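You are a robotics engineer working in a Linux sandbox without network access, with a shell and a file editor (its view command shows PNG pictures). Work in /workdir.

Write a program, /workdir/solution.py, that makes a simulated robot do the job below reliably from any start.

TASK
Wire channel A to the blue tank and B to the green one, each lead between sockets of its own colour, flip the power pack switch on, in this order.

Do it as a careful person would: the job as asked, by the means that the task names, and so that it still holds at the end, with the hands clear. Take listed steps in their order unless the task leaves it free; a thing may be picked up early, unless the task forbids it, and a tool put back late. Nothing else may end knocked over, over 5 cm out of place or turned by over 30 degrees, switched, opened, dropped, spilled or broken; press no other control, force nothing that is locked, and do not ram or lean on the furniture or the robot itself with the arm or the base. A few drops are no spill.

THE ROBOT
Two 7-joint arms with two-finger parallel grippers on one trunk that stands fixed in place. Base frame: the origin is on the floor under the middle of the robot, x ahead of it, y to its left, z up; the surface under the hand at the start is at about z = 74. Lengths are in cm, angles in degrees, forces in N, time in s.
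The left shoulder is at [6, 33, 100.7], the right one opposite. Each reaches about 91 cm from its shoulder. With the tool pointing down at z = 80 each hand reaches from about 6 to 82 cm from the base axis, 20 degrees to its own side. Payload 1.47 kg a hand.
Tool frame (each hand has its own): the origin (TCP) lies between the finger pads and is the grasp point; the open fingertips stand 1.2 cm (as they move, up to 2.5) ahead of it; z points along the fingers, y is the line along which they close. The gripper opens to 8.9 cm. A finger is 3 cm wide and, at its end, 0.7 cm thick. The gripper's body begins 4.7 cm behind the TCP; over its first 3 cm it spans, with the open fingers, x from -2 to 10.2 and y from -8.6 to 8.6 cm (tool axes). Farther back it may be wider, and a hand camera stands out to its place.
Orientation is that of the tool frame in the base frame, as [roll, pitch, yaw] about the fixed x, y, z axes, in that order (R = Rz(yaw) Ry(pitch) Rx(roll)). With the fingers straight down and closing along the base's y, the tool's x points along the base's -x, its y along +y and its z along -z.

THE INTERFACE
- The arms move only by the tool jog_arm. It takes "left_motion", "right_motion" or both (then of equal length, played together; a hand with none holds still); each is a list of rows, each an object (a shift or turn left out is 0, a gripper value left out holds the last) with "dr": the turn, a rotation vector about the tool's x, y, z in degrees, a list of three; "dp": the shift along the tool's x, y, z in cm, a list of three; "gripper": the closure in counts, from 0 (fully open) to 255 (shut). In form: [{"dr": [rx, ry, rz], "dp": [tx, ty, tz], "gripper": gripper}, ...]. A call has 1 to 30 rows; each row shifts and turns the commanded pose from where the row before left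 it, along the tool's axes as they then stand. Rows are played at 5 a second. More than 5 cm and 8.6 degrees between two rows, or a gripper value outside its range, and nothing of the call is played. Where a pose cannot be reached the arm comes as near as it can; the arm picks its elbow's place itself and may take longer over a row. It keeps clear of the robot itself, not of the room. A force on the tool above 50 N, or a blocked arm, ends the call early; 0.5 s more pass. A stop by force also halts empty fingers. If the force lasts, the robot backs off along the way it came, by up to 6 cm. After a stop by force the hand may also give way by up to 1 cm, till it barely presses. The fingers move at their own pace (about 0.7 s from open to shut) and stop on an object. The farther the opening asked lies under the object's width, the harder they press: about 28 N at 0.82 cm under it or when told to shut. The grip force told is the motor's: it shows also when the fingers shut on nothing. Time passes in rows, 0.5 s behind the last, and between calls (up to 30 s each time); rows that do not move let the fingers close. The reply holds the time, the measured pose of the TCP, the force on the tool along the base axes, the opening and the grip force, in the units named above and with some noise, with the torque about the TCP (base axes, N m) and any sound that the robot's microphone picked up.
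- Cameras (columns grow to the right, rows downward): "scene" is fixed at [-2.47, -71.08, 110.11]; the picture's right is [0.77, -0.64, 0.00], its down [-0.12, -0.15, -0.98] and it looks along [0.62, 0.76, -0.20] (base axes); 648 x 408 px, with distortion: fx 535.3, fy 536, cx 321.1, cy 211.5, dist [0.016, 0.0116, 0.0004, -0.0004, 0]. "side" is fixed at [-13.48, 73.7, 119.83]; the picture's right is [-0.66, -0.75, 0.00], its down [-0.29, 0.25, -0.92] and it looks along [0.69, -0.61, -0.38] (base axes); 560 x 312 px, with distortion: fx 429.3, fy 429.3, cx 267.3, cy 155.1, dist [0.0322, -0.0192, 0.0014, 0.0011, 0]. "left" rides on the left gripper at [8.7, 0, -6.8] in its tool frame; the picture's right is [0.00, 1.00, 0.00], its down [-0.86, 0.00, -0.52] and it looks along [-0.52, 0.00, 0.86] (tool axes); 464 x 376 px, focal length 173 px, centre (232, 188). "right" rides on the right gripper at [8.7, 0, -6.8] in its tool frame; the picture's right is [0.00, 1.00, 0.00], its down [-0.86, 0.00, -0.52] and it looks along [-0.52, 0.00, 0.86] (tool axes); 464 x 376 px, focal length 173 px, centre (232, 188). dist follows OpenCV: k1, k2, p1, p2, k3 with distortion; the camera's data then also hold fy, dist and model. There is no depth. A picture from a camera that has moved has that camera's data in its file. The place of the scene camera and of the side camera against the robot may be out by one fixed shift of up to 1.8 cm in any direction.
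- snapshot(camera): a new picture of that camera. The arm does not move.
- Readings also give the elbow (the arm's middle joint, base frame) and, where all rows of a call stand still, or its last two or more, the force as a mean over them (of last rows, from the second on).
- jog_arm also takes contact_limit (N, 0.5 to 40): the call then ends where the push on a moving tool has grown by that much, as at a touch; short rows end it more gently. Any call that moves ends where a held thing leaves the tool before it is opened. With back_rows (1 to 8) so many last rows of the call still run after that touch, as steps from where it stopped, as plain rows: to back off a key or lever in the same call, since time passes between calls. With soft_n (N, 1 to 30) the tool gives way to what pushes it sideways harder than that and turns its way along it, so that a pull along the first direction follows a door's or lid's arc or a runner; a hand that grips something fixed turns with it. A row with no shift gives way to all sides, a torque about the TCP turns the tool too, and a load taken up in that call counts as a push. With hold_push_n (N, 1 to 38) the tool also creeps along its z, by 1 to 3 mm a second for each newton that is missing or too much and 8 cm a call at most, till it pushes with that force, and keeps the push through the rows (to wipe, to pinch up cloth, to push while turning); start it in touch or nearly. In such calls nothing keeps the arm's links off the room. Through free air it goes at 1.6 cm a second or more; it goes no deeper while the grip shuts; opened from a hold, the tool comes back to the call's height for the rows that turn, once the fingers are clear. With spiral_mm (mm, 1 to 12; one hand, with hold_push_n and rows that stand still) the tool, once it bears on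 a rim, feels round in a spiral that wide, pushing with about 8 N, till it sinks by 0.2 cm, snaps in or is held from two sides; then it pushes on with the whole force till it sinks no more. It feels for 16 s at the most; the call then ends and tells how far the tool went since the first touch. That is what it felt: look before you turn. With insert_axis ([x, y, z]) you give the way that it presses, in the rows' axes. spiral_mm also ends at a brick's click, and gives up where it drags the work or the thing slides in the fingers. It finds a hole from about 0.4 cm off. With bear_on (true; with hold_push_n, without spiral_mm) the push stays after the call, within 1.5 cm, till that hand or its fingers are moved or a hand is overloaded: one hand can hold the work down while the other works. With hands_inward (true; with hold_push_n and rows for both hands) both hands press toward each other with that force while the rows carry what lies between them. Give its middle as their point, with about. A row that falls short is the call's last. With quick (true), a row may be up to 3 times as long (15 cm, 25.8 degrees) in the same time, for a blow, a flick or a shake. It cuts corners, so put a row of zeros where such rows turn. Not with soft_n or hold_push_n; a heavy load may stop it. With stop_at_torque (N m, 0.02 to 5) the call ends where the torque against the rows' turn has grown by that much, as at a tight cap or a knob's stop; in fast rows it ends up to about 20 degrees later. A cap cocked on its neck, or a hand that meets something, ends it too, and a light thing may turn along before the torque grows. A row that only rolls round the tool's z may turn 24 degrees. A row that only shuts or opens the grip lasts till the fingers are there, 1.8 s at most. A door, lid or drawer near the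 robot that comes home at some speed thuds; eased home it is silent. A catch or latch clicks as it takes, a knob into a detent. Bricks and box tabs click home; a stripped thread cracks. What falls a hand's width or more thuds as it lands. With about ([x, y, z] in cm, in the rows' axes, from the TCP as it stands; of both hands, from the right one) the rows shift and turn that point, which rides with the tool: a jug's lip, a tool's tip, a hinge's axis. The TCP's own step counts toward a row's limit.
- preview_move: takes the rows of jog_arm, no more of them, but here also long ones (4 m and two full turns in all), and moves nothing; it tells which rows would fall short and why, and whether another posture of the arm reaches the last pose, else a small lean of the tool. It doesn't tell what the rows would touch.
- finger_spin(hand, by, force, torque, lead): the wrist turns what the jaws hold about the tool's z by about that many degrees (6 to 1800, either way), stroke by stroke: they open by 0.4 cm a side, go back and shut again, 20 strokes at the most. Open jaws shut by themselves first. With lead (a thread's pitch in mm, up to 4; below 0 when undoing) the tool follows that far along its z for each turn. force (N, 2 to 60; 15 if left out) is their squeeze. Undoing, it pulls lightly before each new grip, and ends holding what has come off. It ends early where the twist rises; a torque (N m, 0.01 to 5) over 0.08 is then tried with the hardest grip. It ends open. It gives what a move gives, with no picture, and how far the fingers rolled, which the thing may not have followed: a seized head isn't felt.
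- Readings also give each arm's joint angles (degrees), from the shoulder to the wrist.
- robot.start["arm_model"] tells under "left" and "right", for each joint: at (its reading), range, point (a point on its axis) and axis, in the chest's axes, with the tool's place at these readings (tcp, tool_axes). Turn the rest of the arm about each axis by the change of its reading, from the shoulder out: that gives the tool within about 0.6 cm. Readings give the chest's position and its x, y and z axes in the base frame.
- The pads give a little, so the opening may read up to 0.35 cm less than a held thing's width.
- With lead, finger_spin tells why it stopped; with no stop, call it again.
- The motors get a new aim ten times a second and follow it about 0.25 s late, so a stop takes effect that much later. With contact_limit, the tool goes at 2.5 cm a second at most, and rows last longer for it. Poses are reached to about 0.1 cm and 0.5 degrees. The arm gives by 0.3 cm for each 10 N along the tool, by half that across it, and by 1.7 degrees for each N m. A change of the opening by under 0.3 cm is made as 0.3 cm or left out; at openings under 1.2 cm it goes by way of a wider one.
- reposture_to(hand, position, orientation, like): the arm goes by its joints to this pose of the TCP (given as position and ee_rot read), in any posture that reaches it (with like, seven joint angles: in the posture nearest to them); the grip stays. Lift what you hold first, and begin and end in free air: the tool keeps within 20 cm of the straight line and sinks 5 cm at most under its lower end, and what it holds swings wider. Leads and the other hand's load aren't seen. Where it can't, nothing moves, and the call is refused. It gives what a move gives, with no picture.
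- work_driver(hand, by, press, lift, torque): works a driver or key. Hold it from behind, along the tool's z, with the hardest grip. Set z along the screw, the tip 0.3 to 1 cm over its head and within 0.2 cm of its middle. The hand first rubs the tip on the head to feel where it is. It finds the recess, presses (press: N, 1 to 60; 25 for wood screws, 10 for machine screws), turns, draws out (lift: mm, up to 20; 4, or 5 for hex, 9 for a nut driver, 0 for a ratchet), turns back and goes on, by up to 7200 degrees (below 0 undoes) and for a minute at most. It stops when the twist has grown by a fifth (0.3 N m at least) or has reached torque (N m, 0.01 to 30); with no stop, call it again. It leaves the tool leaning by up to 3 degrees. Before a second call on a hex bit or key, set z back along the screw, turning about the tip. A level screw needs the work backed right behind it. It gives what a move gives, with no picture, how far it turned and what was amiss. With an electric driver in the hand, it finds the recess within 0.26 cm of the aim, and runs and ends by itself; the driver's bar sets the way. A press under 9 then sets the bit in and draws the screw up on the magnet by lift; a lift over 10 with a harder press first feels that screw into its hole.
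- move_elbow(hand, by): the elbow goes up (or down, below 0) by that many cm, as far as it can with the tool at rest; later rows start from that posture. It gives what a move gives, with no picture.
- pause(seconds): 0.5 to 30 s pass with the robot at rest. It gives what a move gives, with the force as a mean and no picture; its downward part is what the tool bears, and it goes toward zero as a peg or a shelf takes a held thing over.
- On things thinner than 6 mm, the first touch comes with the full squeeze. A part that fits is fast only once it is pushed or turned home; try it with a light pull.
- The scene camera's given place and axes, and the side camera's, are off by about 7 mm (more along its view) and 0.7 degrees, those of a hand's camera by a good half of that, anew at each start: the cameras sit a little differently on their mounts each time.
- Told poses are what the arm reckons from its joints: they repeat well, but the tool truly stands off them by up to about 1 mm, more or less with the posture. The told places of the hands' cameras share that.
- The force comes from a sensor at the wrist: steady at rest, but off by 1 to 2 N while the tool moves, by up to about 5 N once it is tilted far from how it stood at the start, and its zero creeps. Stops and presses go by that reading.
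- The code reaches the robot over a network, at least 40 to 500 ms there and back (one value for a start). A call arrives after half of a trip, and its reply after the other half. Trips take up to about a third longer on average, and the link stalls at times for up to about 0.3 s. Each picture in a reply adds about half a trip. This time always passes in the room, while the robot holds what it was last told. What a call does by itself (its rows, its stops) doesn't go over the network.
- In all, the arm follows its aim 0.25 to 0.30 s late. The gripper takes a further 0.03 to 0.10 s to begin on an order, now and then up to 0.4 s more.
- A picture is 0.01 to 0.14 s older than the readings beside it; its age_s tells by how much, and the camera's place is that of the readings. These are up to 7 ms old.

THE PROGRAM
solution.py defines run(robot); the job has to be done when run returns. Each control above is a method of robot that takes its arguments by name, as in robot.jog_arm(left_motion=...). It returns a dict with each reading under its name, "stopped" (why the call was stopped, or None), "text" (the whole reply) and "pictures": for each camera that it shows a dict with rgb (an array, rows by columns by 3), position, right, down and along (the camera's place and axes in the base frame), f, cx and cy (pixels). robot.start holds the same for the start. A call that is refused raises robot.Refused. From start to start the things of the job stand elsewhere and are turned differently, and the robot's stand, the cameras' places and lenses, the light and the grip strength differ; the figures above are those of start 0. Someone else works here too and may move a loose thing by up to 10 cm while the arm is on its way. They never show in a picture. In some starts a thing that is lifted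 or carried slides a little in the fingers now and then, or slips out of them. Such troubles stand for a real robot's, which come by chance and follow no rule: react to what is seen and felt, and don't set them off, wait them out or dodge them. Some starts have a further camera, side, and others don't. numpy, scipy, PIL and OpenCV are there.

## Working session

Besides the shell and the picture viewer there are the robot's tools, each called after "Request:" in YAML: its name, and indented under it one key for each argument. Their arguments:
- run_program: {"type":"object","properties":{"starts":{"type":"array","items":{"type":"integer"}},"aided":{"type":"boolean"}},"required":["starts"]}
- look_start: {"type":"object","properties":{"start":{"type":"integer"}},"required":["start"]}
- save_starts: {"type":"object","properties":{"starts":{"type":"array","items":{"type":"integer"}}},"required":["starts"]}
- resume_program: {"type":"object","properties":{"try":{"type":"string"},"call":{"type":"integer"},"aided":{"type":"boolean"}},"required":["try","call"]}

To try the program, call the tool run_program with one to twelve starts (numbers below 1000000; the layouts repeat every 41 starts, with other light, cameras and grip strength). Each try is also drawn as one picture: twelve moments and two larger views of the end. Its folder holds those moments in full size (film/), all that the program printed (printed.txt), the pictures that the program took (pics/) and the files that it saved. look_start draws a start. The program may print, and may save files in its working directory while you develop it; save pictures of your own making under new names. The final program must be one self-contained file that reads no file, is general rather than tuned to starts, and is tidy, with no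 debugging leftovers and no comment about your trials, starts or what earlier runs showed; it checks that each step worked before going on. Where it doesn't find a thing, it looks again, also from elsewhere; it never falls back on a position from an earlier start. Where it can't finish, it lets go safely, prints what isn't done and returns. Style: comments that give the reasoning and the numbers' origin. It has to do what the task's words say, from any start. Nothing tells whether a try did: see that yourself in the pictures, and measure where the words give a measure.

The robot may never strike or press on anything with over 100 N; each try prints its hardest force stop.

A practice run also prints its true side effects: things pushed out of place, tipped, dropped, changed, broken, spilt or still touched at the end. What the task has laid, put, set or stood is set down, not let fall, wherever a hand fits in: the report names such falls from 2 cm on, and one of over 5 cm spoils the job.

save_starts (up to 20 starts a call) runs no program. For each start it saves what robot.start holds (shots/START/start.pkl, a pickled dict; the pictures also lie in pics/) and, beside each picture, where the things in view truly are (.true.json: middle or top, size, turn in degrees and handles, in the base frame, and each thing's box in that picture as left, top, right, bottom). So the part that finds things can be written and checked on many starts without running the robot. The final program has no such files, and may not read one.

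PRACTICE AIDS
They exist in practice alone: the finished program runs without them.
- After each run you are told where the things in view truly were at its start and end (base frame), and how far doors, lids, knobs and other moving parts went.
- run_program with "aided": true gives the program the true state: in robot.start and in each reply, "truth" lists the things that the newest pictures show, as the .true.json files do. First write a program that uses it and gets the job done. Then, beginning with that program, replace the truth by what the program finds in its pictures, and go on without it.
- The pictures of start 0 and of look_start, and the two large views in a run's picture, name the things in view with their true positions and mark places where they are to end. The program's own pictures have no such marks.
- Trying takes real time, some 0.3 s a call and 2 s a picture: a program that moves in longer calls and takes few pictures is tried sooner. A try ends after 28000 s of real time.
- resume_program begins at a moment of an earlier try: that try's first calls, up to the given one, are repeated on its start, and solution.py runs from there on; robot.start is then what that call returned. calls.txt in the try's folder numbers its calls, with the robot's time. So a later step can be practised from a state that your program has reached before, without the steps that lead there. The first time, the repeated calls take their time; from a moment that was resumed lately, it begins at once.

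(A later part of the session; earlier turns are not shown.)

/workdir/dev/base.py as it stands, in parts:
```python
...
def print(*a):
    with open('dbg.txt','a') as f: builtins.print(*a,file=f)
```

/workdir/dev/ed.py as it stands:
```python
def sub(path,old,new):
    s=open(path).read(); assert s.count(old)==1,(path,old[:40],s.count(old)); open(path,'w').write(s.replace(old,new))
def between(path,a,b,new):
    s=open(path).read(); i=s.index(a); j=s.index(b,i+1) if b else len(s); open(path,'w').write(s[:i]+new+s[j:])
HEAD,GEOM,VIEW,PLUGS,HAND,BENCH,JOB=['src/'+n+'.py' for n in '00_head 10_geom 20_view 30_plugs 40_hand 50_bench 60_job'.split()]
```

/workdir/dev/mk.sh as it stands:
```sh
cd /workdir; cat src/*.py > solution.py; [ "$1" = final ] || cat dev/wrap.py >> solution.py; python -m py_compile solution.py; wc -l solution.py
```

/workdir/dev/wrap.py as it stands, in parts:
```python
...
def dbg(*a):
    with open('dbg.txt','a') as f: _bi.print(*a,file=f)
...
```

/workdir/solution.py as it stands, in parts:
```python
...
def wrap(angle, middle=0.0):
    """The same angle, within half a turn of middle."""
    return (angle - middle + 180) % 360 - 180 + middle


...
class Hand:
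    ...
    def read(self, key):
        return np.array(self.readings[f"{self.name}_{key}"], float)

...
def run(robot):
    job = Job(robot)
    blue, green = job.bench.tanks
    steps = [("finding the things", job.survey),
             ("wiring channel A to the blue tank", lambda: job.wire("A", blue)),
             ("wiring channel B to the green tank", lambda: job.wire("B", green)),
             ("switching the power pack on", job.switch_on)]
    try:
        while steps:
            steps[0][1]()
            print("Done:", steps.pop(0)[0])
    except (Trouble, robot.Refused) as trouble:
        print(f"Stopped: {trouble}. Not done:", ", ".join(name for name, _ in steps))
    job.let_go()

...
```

```bash
cd /workdir; cp -r src dev/src_c; sh dev/mk.sh final; awk 'length>100' solution.py; python -m pyflakes solution.py 2>&1 | head; python - <<'EOF'
import ast,re,collections
s=open('solution.py').read(); t=ast.parse(s)
names=collections.Counter()
for n in ast.walk(t):
    if isinstance(n,ast.Name) and isinstance(n.ctx,ast.Load): names[n.id]+=1
    if isinstance(n,ast.Attribute) and isinstance(n.ctx,ast.Load): names[n.attr]+=1
for n in ast.walk(t):
    if isinstance(n,(ast.FunctionDef,ast.ClassDef)) and not names[n.name]: print('unused def',n.name)
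    if isinstance(n,ast.Name) and isinstance(n.ctx,ast.Store) and not names[n.id]: print('unused',n.id) if n.id!='_' else None
    if isinstance(n,ast.alias) and not names[n.asname or n.name]: print('import',n.name)
    if isinstance(n,ast.FunctionDef):
        used={x.id for x in ast.walk(n) if isinstance(x,ast.Name) and isinstance(x.ctx,ast.Load)}
        for a in n.args.args:
            if a.arg not in used: print('arg',n.name,a.arg)
        for x in ast.walk(n):
            if isinstance(x,ast.Name) and isinstance(x.ctx,ast.Store) and x.id not in used and x.id!='_': print('local',n.name,x.id)
        if n.end_lineno-n.lineno>33: print('long',n.name,n.end_lineno-n.lineno)
print(re.findall(r'.*\b(?:trial|start \d|layout|earlier|truth|open\(|pickle|debug|TODO).*',s))
EOF
cat dev/faults.py | head -60
```

```text
1699 solution.py
python3.13: No module named pyflakes
unused def __init__
unused def __init__
unused def __init__
unused def __init__
unused def __init__
unused def __init__
unused def __init__
long survey 36
long take 35
[]

_survey=Job.survey
def survey(s):
    _survey(s);b=s.bench
    if abs(b.pack.place[1]+5.6)<1: Job.carry=_carry;return
    rng=np.random.default_rng(int(b.pack.place[0]*10))
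    b.tanks[0].place+=[9,0,0];b.tanks[1].place+=np.r_[9*ahead(rng.uniform(0,360))[:2],10]
    for c in s.leads.values():
        for lead in c:
            d=rng.uniform(6,10)*ahead(rng.uniform(0,360));dbg('FAULT lead',_sh(lead),d)
            for p in lead:p.centre=p.centre+d
Job.survey=survey
_carry=Job.carry;_nc=[0]
def carry(s,hand,grip,goal):
    _nc[0]+=1
    if _nc[0] in(5,10,15):
        r=s.bench.plan_route(grip,hand.pose(),goal);a=r[0].copy();g=goal.copy();g[3]=hand.within_wrist(g[3])
        hand.move(a,a+(g-a)*{5:.5,10:1,15:.8}[_nc[0]],contact_limit=5);hand.grip(3);hand.grip(0);dbg('FAULT drop');return False
    return _carry(s,hand,grip,goal)
Job.carry=carry
```

```bash
cd /workdir; cat > /tmp/e.py <<'EOF'
exec(open('dev/ed.py').read())
sub(JOB,'''    except (Trouble, robot.Refused) as trouble:
''','''    except Exception as trouble:        # whatever stops the job, the hands still have to let go
''')
open('dev/wrap.py','a').write('''
def print(*a,**k):
    if str(a[0]).startswith('Stopped'): dbg(_tb.format_exc())
    _bi.print(*a,**k)
''')
EOF
python /tmp/e.py; sh dev/mk.sh final; tail -20 solution.py; md5sum solution.py; cp solution.py dev/final_b.py
```

```text
1699 solution.py
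                if hand.holds():
                    hand.move(raised(hand.pose(), PLUG_Z), contact_limit=TUG)
                hand.grip(3.0)
                hand.park()


def run(robot):
    job = Job(robot)
    blue, green = job.bench.tanks
    steps = [("finding the things", job.survey),
             ("wiring channel A to the blue tank", lambda: job.wire("A", blue)),
             ("wiring channel B to the green tank", lambda: job.wire("B", green)),
             ("switching the power pack on", job.switch_on)]
    try:
        while steps:
            steps[0][1]()
            print("Done:", steps.pop(0)[0])
    except Exception as trouble:        # whatever stops the job, the hands still have to let go
        print(f"Stopped: {trouble}. Not done:", ", ".join(name for name, _ in steps))
    job.let_go()
3aaec5fbfb21dd2ebff9f27dc8249c3d  solution.py
```

Request:
run_program:
  starts: [320,321,328,329,330,331,332,333,334,335,337]

```text
start 320: the program ran to its end; ended at 849 s after 385 calls; force stops 0; side effects: none; picture: runs/072_start320/film.png
truly, at the start (base frame, cm): red lead middle [40.6, 40.4, 74.2]; red plug middle [36.9, 25.0, 74.6], turned 87.0 degrees; red plug middle [41.9, 24.6, 74.6], turned 90.0 degrees; black lead middle [45.6, 21.2, 74.2]; black plug middle [45.2, 5.0, 74.6], turned 111.0 degrees; black plug middle [49.9, 6.7, 74.6], turned 111.0 degrees; black lead middle [40.0, -14.0, 74.2]; black plug middle [34.8, 1.0, 74.6], turned 107.0 degrees; black plug middle [39.7, 1.9, 74.6], turned 94.0 degrees; red lead middle [53.8, -24.9, 74.2]; red plug middle [49.9, -10.1, 74.6], turned 116.0 degrees; red plug middle [54.7, -8.7, 74.6], turned 98.0 degrees; power pack switch middle [62.1, 5.6, 83.4], turned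 to -12.0 degrees (shut -12.0, open 12.0)
truly, at the end (base frame, cm): red lead middle [50.1, 20.3, 76.2]; red plug middle [66.2, 23.4, 78.8], turned 93.0 degrees; red plug middle [58.5, 8.3, 78.8], turned 123.0 degrees; black lead middle [50.5, 25.5, 76.1]; black plug middle [65.9, 35.4, 78.8], turned 161.0 degrees; black plug middle [58.3, 12.5, 78.8], turned 103.0 degrees; black lead middle [44.6, -5.9, 76.1]; black plug middle [58.1, -13.7, 78.8], turned -37.0 degrees; black plug middle [58.7, 2.5, 78.8], turned -15.0 degrees; red lead middle [46.0, -13.6, 76.1]; red plug middle [57.9, -25.7, 78.8], turned -18.0 degrees; red plug middle [58.9, -1.7, 78.8], turned -38.0 degrees; power pack switch middle [62.2, 5.6, 83.4], turned to 12.0 degrees (shut -12.0, open 12.0); green blotting tank middle [65.3, -19.8, 79.3], turned -91.0 degrees
truly, parts that move: power pack switch turns from -12 (shut) to 12 (open) degrees: -12 at the start, -12 to 12 on the way, 12 at the end
Done: finding the things
Done: wiring channel A to the blue tank
Done: wiring channel B to the green tank
Done: switching the power pack on

start 321: the program did not end by itself; ended at 116 s after 63 calls; force stops 0; side effects: bl black lead0 b is still touched; picture: runs/072_start321/film.png
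truly, at the start (base frame, cm): red lead middle [44.2, 16.2, 74.2]; red plug middle [44.7, 0.3, 74.6], turned 102.0 degrees; red plug middle [49.6, 1.2, 74.6], turned 104.0 degrees; black lead middle [54.6, 15.3, 74.2]; black plug middle [56.3, -0.5, 74.6], turned 109.0 degrees; black plug middle [61.1, 0.8, 74.6], turned 103.0 degrees; black lead middle [54.0, -23.4, 74.2]; black plug middle [46.6, -9.4, 74.6], turned 114.0 degrees; black plug middle [51.3, -7.8, 74.6], turned 110.0 degrees; red lead middle [58.4, -40.2, 74.3]; red plug middle [55.1, -24.6, 74.6], turned -84.0 degrees; red plug middle [59.9, -24.6, 74.6], turned 54.0 degrees; power pack switch middle [67.8, -9.9, 83.4], turned to -12.0 degrees (shut -12.0, open 12.0)
truly, at the end (base frame, cm): red lead middle [44.2, 16.2, 74.2]; red plug middle [44.7, 0.3, 74.6], turned 102.0 degrees; red plug middle [49.6, 1.2, 74.6], turned 104.0 degrees; black lead middle [56.5, 26.6, 75.1]; black plug middle [68.1, 23.2, 78.8], turned -176.0 degrees; black plug middle [58.6, 9.1, 74.9], turned 83.0 degrees; black lead middle [54.0, -23.4, 74.2]; black plug middle [46.6, -9.4, 74.6], turned 114.0 degrees; black plug middle [51.3, -7.8, 74.6], turned 110.0 degrees; red lead middle [58.4, -40.2, 74.3]; red plug middle [55.1, -24.6, 74.6], turned -84.0 degrees; red plug middle [59.9, -24.6, 74.6], turned 54.0 degrees; power pack switch middle [67.8, -9.9, 83.4], turned to -12.0 degrees (shut -12.0, open 12.0); blue blotting tank middle [74.4, 16.2, 79.3], turned -99.0 degrees; power pack middle [74.5, -10.4, 78.6], turned -94.0 degrees
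truly, parts that move: power pack switch turns from -12 (shut) to 12 (open) degrees: -12 at the start, -12 to -12 on the way, -12 at the end
Done: finding the things

start 328: the program ran to its end; ended at 913 s after 386 calls; force stops 0; side effects: none; picture: runs/072_start328/film.png
truly, at the start (base frame, cm): red lead middle [28.3, 33.0, 74.0]; red plug middle [32.8, 17.8, 74.6], turned 139.0 degrees; red plug middle [37.3, 20.0, 74.6], turned -163.0 degrees; black lead middle [48.1, 28.9, 74.2]; black plug middle [49.1, 13.7, 74.6], turned 93.0 degrees; black plug middle [54.1, 13.9, 74.6], turned 106.0 degrees; black lead middle [38.5, -5.2, 74.2]; black plug middle [35.0, 9.7, 74.6], turned 113.0 degrees; black plug middle [39.9, 10.9, 74.6], turned 99.0 degrees; red lead middle [43.9, -24.3, 74.2]; red plug middle [44.3, -8.5, 74.6], turned 84.0 degrees; red plug middle [49.3, -9.4, 74.6], turned 79.0 degrees; power pack switch middle [63.2, 5.7, 83.4], turned to -12.0 degrees (shut -12.0, open 12.0)
truly, at the end (base frame, cm): red lead middle [42.6, 13.4, 76.1]; red plug middle [51.8, 25.0, 78.8], turned 154.0 degrees; red plug middle [59.4, 8.2, 78.8], turned -130.0 degrees; black lead middle [47.1, 28.4, 76.2]; black plug middle [51.5, 37.0, 78.8], turned 101.0 degrees; black plug middle [58.9, 12.4, 78.8], turned -103.0 degrees; black lead middle [50.5, -9.9, 76.1]; black plug middle [66.0, -12.8, 78.8], turned -61.0 degrees; black plug middle [60.0, 2.4, 78.8], turned -36.0 degrees; red lead middle [50.8, -14.9, 76.2]; red plug middle [65.7, -24.8, 78.8], turned -55.0 degrees; red plug middle [60.4, -1.8, 78.8], turned -50.0 degrees; power pack switch middle [63.3, 5.7, 83.4], turned to 12.0 degrees (shut -12.0, open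 12.0); blue blotting tank middle [58.9, 31.2, 79.3], turned -89.0 degrees
truly, parts that move: power pack switch turns from -12 (shut) to 12 (open) degrees: -12 at the start, -12 to 12 on the way, 12 at the end
Done: finding the things
Done: wiring channel A to the blue tank
Done: wiring channel B to the green tank
Done: switching the power pack on

start 329: the program ran to its end; ended at 888 s after 432 calls; force stops 0; side effects: none; picture: runs/072_start329/film.png
truly, at the start (base frame, cm): red lead middle [47.1, 15.5, 74.2]; red plug middle [40.3, 1.2, 74.6], turned 74.0 degrees; red plug middle [45.1, -0.3, 74.6], turned 88.0 degrees; black lead middle [54.4, 27.0, 74.3]; black plug middle [45.3, 14.0, 74.6], turned -114.0 degrees; black plug middle [49.9, 11.8, 74.6], turned 62.0 degrees; black lead middle [30.4, -35.3, 74.2]; black plug middle [32.4, -19.5, 74.6], turned 54.0 degrees; black plug middle [37.2, -20.9, 74.6], turned 68.0 degrees; red lead middle [44.9, -32.2, 74.2]; red plug middle [46.7, -16.4, 74.6], turned 79.0 degrees; red plug middle [51.6, -17.8, 74.6], turned 74.0 degrees; power pack switch middle [58.5, -0.1, 83.4], turned to -12.0 degrees (shut -12.0, open 12.0); power pack middle [65.1, 0.6, 78.6], turned -84.0 degrees
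truly, at the end (base frame, cm): red lead middle [45.4, 13.7, 76.2]; red plug middle [61.5, 18.9, 78.8], turned 125.0 degrees; red plug middle [54.7, 2.4, 78.8], turned 148.0 degrees; black lead middle [45.2, 19.6, 76.1]; black plug middle [60.2, 30.8, 78.8], turned 161.0 degrees; black plug middle [54.2, 6.5, 78.8], turned 159.0 degrees; black lead middle [52.2, -3.5, 76.0]; black plug middle [63.6, -19.0, 78.8], turned 58.0 degrees; black plug middle [55.3, -3.4, 78.8], turned -48.0 degrees; red lead middle [44.6, -14.7, 75.9]; red plug middle [57.4, -29.3, 78.8], turned -26.0 degrees; red plug middle [55.8, -7.6, 78.8], turned 81.0 degrees; power pack switch middle [58.6, -0.1, 83.4], turned to 12.0 degrees (shut -12.0, open 12.0); green blotting tank middle [66.7, -27.9, 79.3], turned -121.0 degrees; blue blotting tank middle [68.1, 25.6, 79.3], turned -84.0 degrees
truly, parts that move: power pack switch turns from -12 (shut) to 12 (open) degrees: -12 at the start, -12 to 12 on the way, 12 at the end
Done: finding the things
Done: wiring channel A to the blue tank
Done: wiring channel B to the green tank
Done: switching the power pack on

start 330: the program ran to its end; ended at 881 s after 432 calls; force stops 0; side effects: none; picture: runs/072_start330/film.png
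truly, at the start (base frame, cm): red lead middle [46.2, 42.3, 74.2]; red plug middle [34.6, 31.5, 74.6], turned 51.0 degrees; red plug middle [38.6, 28.4, 74.6], turned 63.0 degrees; black lead middle [33.5, 32.8, 74.4]; black plug middle [40.1, 18.6, 74.6], turned 137.0 degrees; black plug middle [44.1, 21.6, 74.6], turned -155.0 degrees; black lead middle [29.5, -18.4, 74.3]; black plug middle [29.0, -2.7, 74.6], turned -99.0 degrees; black plug middle [33.6, -3.0, 74.6], turned -103.0 degrees; red lead middle [31.6, -7.4, 74.3]; red plug middle [38.6, 6.6, 74.6], turned 3.0 degrees; red plug middle [42.8, 4.1, 74.6], turned 15.0 degrees; power pack switch middle [60.3, 10.9, 83.4], turned to -12.0 degrees (shut -12.0, open 12.0); blue blotting tank middle [63.5, 35.5, 79.3], turned -91.0 degrees; green blotting tank middle [66.8, -16.5, 79.3], turned -100.0 degrees; power pack middle [66.9, 11.6, 78.6], turned -84.0 degrees
truly, at the end (base frame, cm): red lead middle [42.5, 21.5, 76.0]; red plug middle [56.1, 29.6, 78.8], turned 122.0 degrees; red plug middle [56.5, 13.4, 78.8], turned -131.0 degrees; black lead middle [44.9, 29.6, 76.3]; black plug middle [56.3, 41.6, 78.8], turned -123.0 degrees; black plug middle [56.1, 17.5, 78.8], turned 116.0 degrees; black lead middle [47.0, -4.5, 76.2]; black plug middle [61.8, -9.0, 78.8], turned -5.0 degrees; black plug middle [57.2, 7.6, 78.8], turned -63.0 degrees; red lead middle [46.0, -8.4, 76.0]; red plug middle [59.0, -20.7, 78.8], turned 37.0 degrees; red plug middle [57.6, 3.4, 78.8], turned -24.0 degrees; power pack switch middle [60.4, 10.9, 83.4], turned to 12.0 degrees (shut -12.0, open 12.0); blue blotting tank middle [63.5, 35.5, 79.3], turned -91.0 degrees
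truly, parts that move: power pack switch turns from -12 (shut) to 12 (open) degrees: -12 at the start, -12 to 12 on the way, 12 at the end
Done: finding the things
Done: wiring channel A to the blue tank
Done: wiring channel B to the green tank
Done: switching the power pack on

start 331: the program ran to its end; ended at 1080 s after 446 calls; force stops 0; side effects: none; picture: runs/072_start331/film.png
truly, at the start (base frame, cm): red lead middle [39.4, 34.2, 74.3]; red plug middle [36.7, 18.5, 74.6], turned 82.0 degrees; red plug middle [41.7, 18.5, 74.6], turned -90.0 degrees; black lead middle [44.8, 22.4, 74.2]; black plug middle [34.8, 10.1, 74.6], turned 88.0 degrees; black plug middle [39.1, 7.6, 74.6], turned 62.0 degrees; black lead middle [32.2, -34.8, 74.3]; black plug middle [26.1, -21.2, 74.6], turned 72.0 degrees; black plug middle [31.6, -18.0, 74.6], turned -81.0 degrees; red lead middle [36.5, -23.2, 74.3]; red plug middle [38.9, -7.3, 74.6], turned 31.0 degrees; red plug middle [43.6, -9.2, 74.6], turned 31.0 degrees; power pack switch middle [53.0, -0.4, 83.4], turned to -12.0 degrees (shut -12.0, open 12.0); power pack middle [59.6, -1.4, 78.6], turned -98.0 degrees
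truly, at the end (base frame, cm): red lead middle [42.4, 16.3, 76.2]; red plug middle [58.8, 18.9, 78.8], turned 140.0 degrees; red plug middle [50.0, 3.0, 78.8], turned 148.0 degrees; black lead middle [44.5, 21.2, 76.5]; black plug middle [59.8, 30.8, 78.8], turned 106.0 degrees; black plug middle [50.6, 7.1, 78.8], turned 102.0 degrees; black lead middle [36.2, -13.2, 76.3]; black plug middle [48.9, -21.2, 78.8], turned 64.0 degrees; black plug middle [49.2, -2.8, 78.8], turned -3.0 degrees; red lead middle [38.5, -19.0, 75.9]; red plug middle [49.5, -33.1, 78.8], turned -10.0 degrees; red plug middle [48.6, -7.0, 78.8], turned 51.0 degrees; power pack switch middle [53.2, -0.5, 83.4], turned to 12.0 degrees (shut -12.0, open 12.0); green blotting tank middle [56.5, -26.8, 79.3], turned -87.0 degrees; blue blotting tank middle [66.5, 24.2, 79.3], turned -95.0 degrees
truly, parts that move: power pack switch turns from -12 (shut) to 12 (open) degrees: -12 at the start, -12 to 12 on the way, 12 at the end
Done: finding the things
Done: wiring channel A to the blue tank
Done: wiring channel B to the green tank
Done: switching the power pack on

start 332: the program ran to its end; ended at 699 s after 363 calls; force stops 0; side effects: none; picture: runs/072_start332/film.png
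truly, at the start (base frame, cm): red lead middle [39.6, 40.2, 74.2]; red plug middle [33.0, 25.8, 74.6], turned 76.0 degrees; red plug middle [37.8, 24.4, 74.6], turned 78.0 degrees; black lead middle [48.7, 25.1, 74.2]; black plug middle [40.1, 11.8, 74.6], turned 70.0 degrees; black plug middle [44.7, 9.8, 74.6], turned 64.0 degrees; black lead middle [37.1, -13.6, 74.3]; black plug middle [31.8, 1.4, 74.6], turned 83.0 degrees; black plug middle [36.7, 2.3, 74.6], turned 133.0 degrees; red lead middle [42.1, -24.5, 74.3]; red plug middle [42.5, -8.7, 74.6], turned -102.0 degrees; red plug middle [47.3, -9.5, 74.6], turned 72.0 degrees; power pack switch middle [59.1, 5.1, 83.4], turned to -12.0 degrees (shut -12.0, open 12.0); blue blotting tank middle [64.1, 31.5, 79.3], turned -90.0 degrees; power pack middle [65.6, 6.8, 78.6], turned -75.0 degrees
truly, at the end (base frame, cm): red lead middle [42.7, 16.4, 76.1]; red plug middle [56.8, 25.5, 78.8], turned 175.0 degrees; red plug middle [55.0, 7.0, 78.8], turned -106.0 degrees; black lead middle [50.9, 27.9, 76.0]; black plug middle [56.8, 37.5, 78.8], turned 100.0 degrees; black plug middle [53.9, 11.1, 78.8], turned 142.0 degrees; black lead middle [46.5, -11.3, 76.1]; black plug middle [62.0, -15.9, 78.8], turned 11.0 degrees; black plug middle [56.5, 1.4, 78.8], turned -38.0 degrees; red lead middle [48.0, -17.0, 76.3]; red plug middle [62.2, -27.9, 78.8], turned -18.0 degrees; red plug middle [57.6, -2.7, 78.8], turned -29.0 degrees; power pack switch middle [59.2, 5.1, 83.4], turned to 12.0 degrees (shut -12.0, open 12.0); blue blotting tank middle [64.1, 31.5, 79.3], turned -90.0 degrees
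truly, parts that move: power pack switch turns from -12 (shut) to 12 (open) degrees: -12 at the start, -12 to 12 on the way, 12 at the end
Done: finding the things
Done: wiring channel A to the blue tank
Done: wiring channel B to the green tank
Done: switching the power pack on

start 333: the program ran to its end; ended at 724 s after 347 calls; force stops 0; side effects: none; picture: runs/072_start333/film.png
truly, at the start (base frame, cm): red lead middle [52.0, 25.0, 74.4]; red plug middle [44.0, 11.5, 74.6], turned 69.0 degrees; red plug middle [48.7, 9.6, 74.6], turned 67.0 degrees; black lead middle [43.2, 37.9, 74.2]; black plug middle [50.8, 24.0, 74.6], turned 128.0 degrees; black plug middle [54.8, 27.1, 74.6], turned 124.0 degrees; black lead middle [38.8, -21.6, 74.2]; black plug middle [37.6, -5.7, 74.6], turned 92.0 degrees; black plug middle [42.6, -6.2, 74.6], turned 79.0 degrees; red lead middle [51.4, -14.9, 74.2]; red plug middle [52.3, 1.0, 74.6], turned 82.0 degrees; red plug middle [57.2, -0.1, 74.6], turned 77.0 degrees; power pack switch middle [66.4, 8.8, 83.4], turned to -12.0 degrees (shut -12.0, open 12.0)
truly, at the end (base frame, cm): red lead middle [55.3, 24.4, 76.3]; red plug middle [70.2, 27.3, 78.8], turned 109.0 degrees; red plug middle [63.5, 12.3, 78.8], turned -171.0 degrees; black lead middle [52.4, 28.2, 76.0]; black plug middle [66.4, 38.7, 78.8], turned -108.0 degrees; black plug middle [64.2, 16.4, 78.8], turned -139.0 degrees; black lead middle [52.2, -4.2, 76.2]; black plug middle [67.4, -10.5, 78.8], turned -67.0 degrees; black plug middle [62.4, 6.6, 78.8], turned -28.0 degrees; red lead middle [51.2, -9.4, 76.2]; red plug middle [64.7, -22.2, 78.8], turned 15.0 degrees; red plug middle [61.7, 2.4, 78.8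], turned 25.0 degrees; power pack switch middle [66.5, 8.8, 83.4], turned to 12.0 degrees (shut -12.0, open 12.0)
truly, parts that move: power pack switch turns from -12 (shut) to 12 (open) degrees: -12 at the start, -12 to 12 on the way, 12 at the end
Done: finding the things
Done: wiring channel A to the blue tank
Done: wiring channel B to the green tank
Done: switching the power pack on

start 334: the program ran to its end; ended at 677 s after 349 calls; force stops 0; side effects: none; picture: runs/072_start334/film.png
truly, at the start (base frame, cm): red lead middle [42.8, 31.3, 74.2]; red plug middle [40.2, 15.6, 74.6], turned 91.0 degrees; red plug middle [45.2, 15.6, 74.6], turned 93.0 degrees; black lead middle [64.2, 27.3, 74.2]; black plug middle [52.4, 16.7, 74.6], turned 53.0 degrees; black plug middle [56.3, 13.6, 74.6], turned 44.0 degrees; black lead middle [50.1, -15.0, 74.2]; black plug middle [41.7, -1.5, 74.6], turned 120.0 degrees; black plug middle [46.4, 0.4, 74.6], turned 106.0 degrees; red lead middle [62.3, -18.5, 74.2]; red plug middle [56.0, -4.0, 74.6], turned 109.0 degrees; red plug middle [60.9, -2.7, 74.6], turned 104.0 degrees; power pack switch middle [68.4, 10.6, 83.4], turned to -12.0 degrees (shut -12.0, open 12.0)
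truly, at the end (base frame, cm): red lead middle [49.8, 20.1, 76.0]; red plug middle [62.7, 29.5, 78.8], turned -128.0 degrees; red plug middle [64.8, 13.4, 78.8], turned -137.0 degrees; black lead middle [61.7, 31.5, 75.3]; black plug middle [60.2, 41.2, 78.8], turned -79.0 degrees; black plug middle [64.6, 17.5, 78.8], turned 92.0 degrees; black lead middle [54.1, -3.7, 76.1]; black plug middle [69.6, -8.9, 78.8], turned -15.0 degrees; black plug middle [65.0, 7.5, 78.8], turned -41.0 degrees; red lead middle [56.2, -10.6, 76.2]; red plug middle [70.9, -20.8, 78.8], turned -8.0 degrees; red plug middle [65.2, 3.4, 78.8], turned -61.0 degrees; power pack switch middle [68.5, 10.6, 83.4], turned to 12.0 degrees (shut -12.0, open 12.0); blue blotting tank middle [68.5, 36.9, 79.3], turned -78.0 degrees
truly, parts that move: power pack switch turns from -12 (shut) to 12 (open) degrees: -12 at the start, -12 to 12 on the way, 12 at the end
Done: finding the things
Done: wiring channel A to the blue tank
Done: wiring channel B to the green tank
Done: switching the power pack on

start 335: the program ran to its end; ended at 772 s after 385 calls; force stops 0; side effects: none; picture: runs/072_start335/film.png
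truly, at the start (base frame, cm): red lead middle [39.9, 13.8, 74.2]; red plug middle [32.3, -0.2, 74.6], turned 72.0 degrees; red plug middle [37.0, -1.8, 74.6], turned 74.0 degrees; black lead middle [49.8, 11.2, 74.2]; black plug middle [46.7, -4.4, 74.6], turned 91.0 degrees; black plug middle [51.7, -4.6, 74.6], turned 85.0 degrees; black lead middle [36.2, -34.2, 74.2]; black plug middle [33.0, -18.4, 74.6], turned 117.0 degrees; black plug middle [38.3, -18.9, 74.6], turned 93.0 degrees; red lead middle [45.0, -29.6, 74.2]; red plug middle [42.7, -14.2, 74.6], turned 103.0 degrees; red plug middle [47.7, -13.8, 74.6], turned 87.0 degrees; power pack switch middle [58.8, -5.7, 83.4], turned to -12.0 degrees (shut -12.0, open 12.0); blue blotting tank middle [57.7, 20.2, 79.3], turned -85.0 degrees
truly, at the end (base frame, cm): red lead middle [39.5, 3.4, 76.1]; red plug middle [51.1, 13.6, 78.8], turned -179.0 degrees; red plug middle [55.3, -2.9, 78.8], turned -172.0 degrees; black lead middle [47.6, 19.1, 75.7]; black plug middle [49.9, 25.5, 78.8], turned 107.0 degrees; black plug middle [55.2, 1.3, 78.8], turned 132.0 degrees; black lead middle [44.8, -18.8, 76.1]; black plug middle [60.0, -22.5, 78.8], turned 64.0 degrees; black plug middle [55.4, -8.7, 78.8], turned 44.0 degrees; red lead middle [42.1, -22.0, 76.1]; red plug middle [54.8, -33.3, 78.8], turned 34.0 degrees; red plug middle [55.5, -12.9, 78.8], turned 64.0 degrees; power pack switch middle [58.9, -5.7, 83.4], turned to 12.0 degrees (shut -12.0, open 12.0); green blotting tank middle [64.0, -31.1, 79.3], turned -116.0 degrees; blue blotting tank middle [57.7, 20.2, 79.3], turned -84.0 degrees
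truly, parts that move: power pack switch turns from -12 (shut) to 12 (open) degrees: -12 at the start, -12 to 12 on the way, 12 at the end
Done: finding the things
Done: wiring channel A to the blue tank
Done: wiring channel B to the green tank
Done: switching the power pack on

start 337: the program ran to its end; ended at 800 s after 380 calls; force stops 0; side effects: none; picture: runs/072_start337/film.png
truly, at the start (base frame, cm): red lead middle [42.2, 34.0, 74.2]; red plug middle [37.2, 18.9, 74.6], turned 82.0 degrees; red plug middle [42.1, 18.1, 74.6], turned 84.0 degrees; black lead middle [57.2, 14.5, 74.2]; black plug middle [52.2, -0.6, 74.6], turned 84.0 degrees; black plug middle [57.1, -1.4, 74.6], turned 78.0 degrees; black lead middle [49.2, -12.2, 74.2]; black plug middle [42.7, 1.4, 74.6], turned 128.0 degrees; black plug middle [47.0, 3.9, 74.6], turned 113.0 degrees; red lead middle [68.0, -34.0, 74.2]; red plug middle [57.3, -22.3, 74.6], turned 128.0 degrees; red plug middle [61.5, -19.6, 74.6], turned 123.0 degrees; power pack switch middle [68.1, -0.5, 83.4], turned to -12.0 degrees (shut -12.0, open 12.0); blue blotting tank middle [69.2, 28.0, 79.3], turned -58.0 degrees
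truly, at the end (base frame, cm): red lead middle [52.0, 10.5, 76.0]; red plug middle [66.2, 19.1, 78.8], turned -148.0 degrees; red plug middle [64.3, 2.0, 78.8], turned -144.0 degrees; black lead middle [56.0, 21.5, 76.1]; black plug middle [59.9, 29.3, 78.8], turned 139.0 degrees; black plug middle [63.8, 6.2, 78.8], turned 154.0 degrees; black lead middle [54.5, -15.2, 75.7]; black plug middle [69.7, -19.7, 78.8], turned -6.0 degrees; black plug middle [65.0, -3.8, 78.8], turned 1.0 degrees; red lead middle [64.8, -27.0, 76.0]; red plug middle [68.4, -31.6, 78.8], turned 65.0 degrees; red plug middle [65.5, -7.9, 78.8], turned -67.0 degrees; power pack switch middle [68.2, -0.5, 83.4], turned to 12.0 degrees (shut -12.0, open 12.0); blue blotting tank middle [69.2, 28.0, 79.3], turned -58.0 degrees
truly, parts that move: power pack switch turns from -12 (shut) to 12 (open) degrees: -12 at the start, -12 to 12 on the way, 12 at the end
Done: finding the things
Done: wiring channel A to the blue tank
Done: wiring channel B to the green tank
Done: switching the power pack on
```

```bash
cd /workdir; ls -la --time-style=full-iso runs/072_start321 runs/072_start321/pics | head -70; cat runs/072_start321/printed.txt; tail -32 runs/072_start321/calls.txt | cut -c1-260; ls -ld --time-style=full-iso runs/072_*/printed.txt; uptime; free -g; nproc
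```

```text
runs/072_start321:
total 1492
drwxr-xr-x   4 agent agent    4096 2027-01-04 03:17:22.920711184 +0000 .
drwxr-xr-x 223 agent agent   12288 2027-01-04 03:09:53.244731378 +0000 ..
-rw-r--r--   1 agent agent    1146 1970-01-01 00:00:00.000000000 +0000 calls.txt
drwxr-xr-x   2 agent agent    4096 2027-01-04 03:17:22.824711188 +0000 film
-rw-r--r--   1 agent agent 1405630 1970-01-01 00:00:00.000000000 +0000 film.png
drwxr-xr-x   2 agent agent    4096 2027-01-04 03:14:20.082768051 +0000 pics
-rw-r--r--   1 agent agent      25 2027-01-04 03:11:40.572726558 +0000 printed.txt
-rw-r--r--   1 agent agent   84052 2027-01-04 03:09:36.982057601 +0000 solution.py

runs/072_start321/pics:
total 4092
drwxr-xr-x 2 agent agent   4096 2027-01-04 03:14:20.082768051 +0000 .
drwxr-xr-x 4 agent agent   4096 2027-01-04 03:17:22.920711184 +0000 ..
-rw-r--r-- 1 agent agent    191 1970-01-01 00:00:00.000000000 +0000 000_left.json
-rw-r--r-- 1 agent agent 196931 1970-01-01 00:00:00.000000000 +0000 000_left.png
-rw-r--r-- 1 agent agent    192 1970-01-01 00:00:00.000000000 +0000 000_right.json
-rw-r--r-- 1 agent agent 272218 1970-01-01 00:00:00.000000000 +0000 000_right.png
-rw-r--r-- 1 agent agent    273 1970-01-01 00:00:00.000000000 +0000 000_scene.json
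-rw-r--r-- 1 agent agent 328078 1970-01-01 00:00:00.000000000 +0000 000_scene.png
-rw-r--r-- 1 agent agent    274 1970-01-01 00:00:00.000000000 +0000 000_side.json
-rw-r--r-- 1 agent agent 277299 1970-01-01 00:00:00.000000000 +0000 000_side.png
-rw-r--r-- 1 agent agent    192 1970-01-01 00:00:00.000000000 +0000 001_left.json
-rw-r--r-- 1 agent agent 196775 1970-01-01 00:00:00.000000000 +0000 001_left.png
-rw-r--r-- 1 agent agent    195 1970-01-01 00:00:00.000000000 +0000 002_right.json
-rw-r--r-- 1 agent agent 270501 1970-01-01 00:00:00.000000000 +0000 002_right.png
-rw-r--r-- 1 agent agent    192 1970-01-01 00:00:00.000000000 +0000 004_left.json
-rw-r--r-- 1 agent agent 199707 1970-01-01 00:00:00.000000000 +0000 004_left.png
-rw-r--r-- 1 agent agent    193 1970-01-01 00:00:00.000000000 +0000 007_right.json
-rw-r--r-- 1 agent agent 274979 1970-01-01 00:00:00.000000000 +0000 007_right.png
-rw-r--r-- 1 agent agent    194 1970-01-01 00:00:00.000000000 +0000 010_left.json
-rw-r--r-- 1 agent agent 209680 1970-01-01 00:00:00.000000000 +0000 010_left.png
-rw-r--r-- 1 agent agent    198 1970-01-01 00:00:00.000000000 +0000 012_right.json
-rw-r--r-- 1 agent agent 275271 1970-01-01 00:00:00.000000000 +0000 012_right.png
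-rw-r--r-- 1 agent agent    198 1970-01-01 00:00:00.000000000 +0000 016_left.json
-rw-r--r-- 1 agent agent 195797 1970-01-01 00:00:00.000000000 +0000 016_left.png
-rw-r--r-- 1 agent agent    199 1970-01-01 00:00:00.000000000 +0000 020_left.json
-rw-r--r-- 1 agent agent 197790 1970-01-01 00:00:00.000000000 +0000 020_left.png
-rw-r--r-- 1 agent agent    197 1970-01-01 00:00:00.000000000 +0000 023_left.json
-rw-r--r-- 1 agent agent 196892 1970-01-01 00:00:00.000000000 +0000 023_left.png
-rw-r--r-- 1 agent agent    197 1970-01-01 00:00:00.000000000 +0000 033_left.json
-rw-r--r-- 1 agent agent 188544 1970-01-01 00:00:00.000000000 +0000 033_left.png
-rw-r--r-- 1 agent agent    199 1970-01-01 00:00:00.000000000 +0000 062_left.json
-rw-r--r-- 1 agent agent 187153 1970-01-01 00:00:00.000000000 +0000 062_left.png
-rw-r--r-- 1 agent agent    198 1970-01-01 00:00:00.000000000 +0000 064_left.json
-rw-r--r-- 1 agent agent 198553 1970-01-01 00:00:00.000000000 +0000 064_left.png
-rw-r--r-- 1 agent agent    197 1970-01-01 00:00:00.000000000 +0000 068_left.json
-rw-r--r-- 1 agent agent 197391 1970-01-01 00:00:00.000000000 +0000 068_left.png
-rw-r--r-- 1 agent agent    197 1970-01-01 00:00:00.000000000 +0000 071_left.json
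-rw-r--r-- 1 agent agent 194050 1970-01-01 00:00:00.000000000 +0000 071_left.png
Done: finding the things
32 74.7 s jog_arm
33 75.5 s jog_arm
34 76.2 s jog_arm
35 77.0 s jog_arm
36 77.8 s jog_arm
37 78.6 s jog_arm
38 81.0 s jog_arm
39 81.8 s jog_arm
40 84.2 s jog_arm
41 85.0 s jog_arm
42 87.3 s jog_arm
43 88.1 s jog_arm
44 90.7 s jog_arm
45 91.5 s jog_arm
46 92.5 s jog_arm
47 93.3 s jog_arm
48 97.0 s jog_arm
49 98.3 s jog_arm
50 98.4 s snapshot
51 101.0 s jog_arm
52 101.0 s snapshot
53 103.3 s jog_arm
54 104.7 s jog_arm
55 104.7 s snapshot
56 107.1 s jog_arm
57 108.3 s jog_arm
58 108.4 s snapshot
59 110.2 s jog_arm
60 111.8 s jog_arm
61 113.8 s jog_arm
62 114.8 s jog_arm
63 115.6 s jog_arm
-rw-r--r-- 1 agent agent 140 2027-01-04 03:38:57.044653066 +0000 runs/072_start320/printed.txt
-rw-r--r-- 1 agent agent  25 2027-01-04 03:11:40.572726558 +0000 runs/072_start321/printed.txt
-rw-r--r-- 1 agent agent 140 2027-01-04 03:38:06.540655334 +0000 runs/072_start328/printed.txt
-rw-r--r-- 1 agent agent 140 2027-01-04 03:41:13.116646955 +0000 runs/072_start329/printed.txt
-rw-r--r-- 1 agent agent 140 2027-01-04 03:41:28.560646262 +0000 runs/072_start330/printed.txt
-rw-r--r-- 1 agent agent 140 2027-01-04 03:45:10.460636296 +0000 runs/072_start331/printed.txt
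-rw-r--r-- 1 agent agent 140 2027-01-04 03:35:13.920663086 +0000 runs/072_start332/printed.txt
-rw-r--r-- 1 agent agent 140 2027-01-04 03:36:31.048659623 +0000 runs/072_start333/printed.txt
-rw-r--r-- 1 agent agent 140 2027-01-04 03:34:21.536665439 +0000 runs/072_start334/printed.txt
-rw-r--r-- 1 agent agent 140 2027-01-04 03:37:48.480656145 +0000 runs/072_start335/printed.txt
-rw-r--r-- 1 agent agent 140 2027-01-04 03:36:02.440660907 +0000 runs/072_start337/printed.txt
 03:47:15 up  7:18,  0 users,  load average: 0.05, 0.34, 1.60
               total        used        free      shared  buff/cache   available
Mem:               3           0           3           0           0           3
Swap:              0           0           0
2
```

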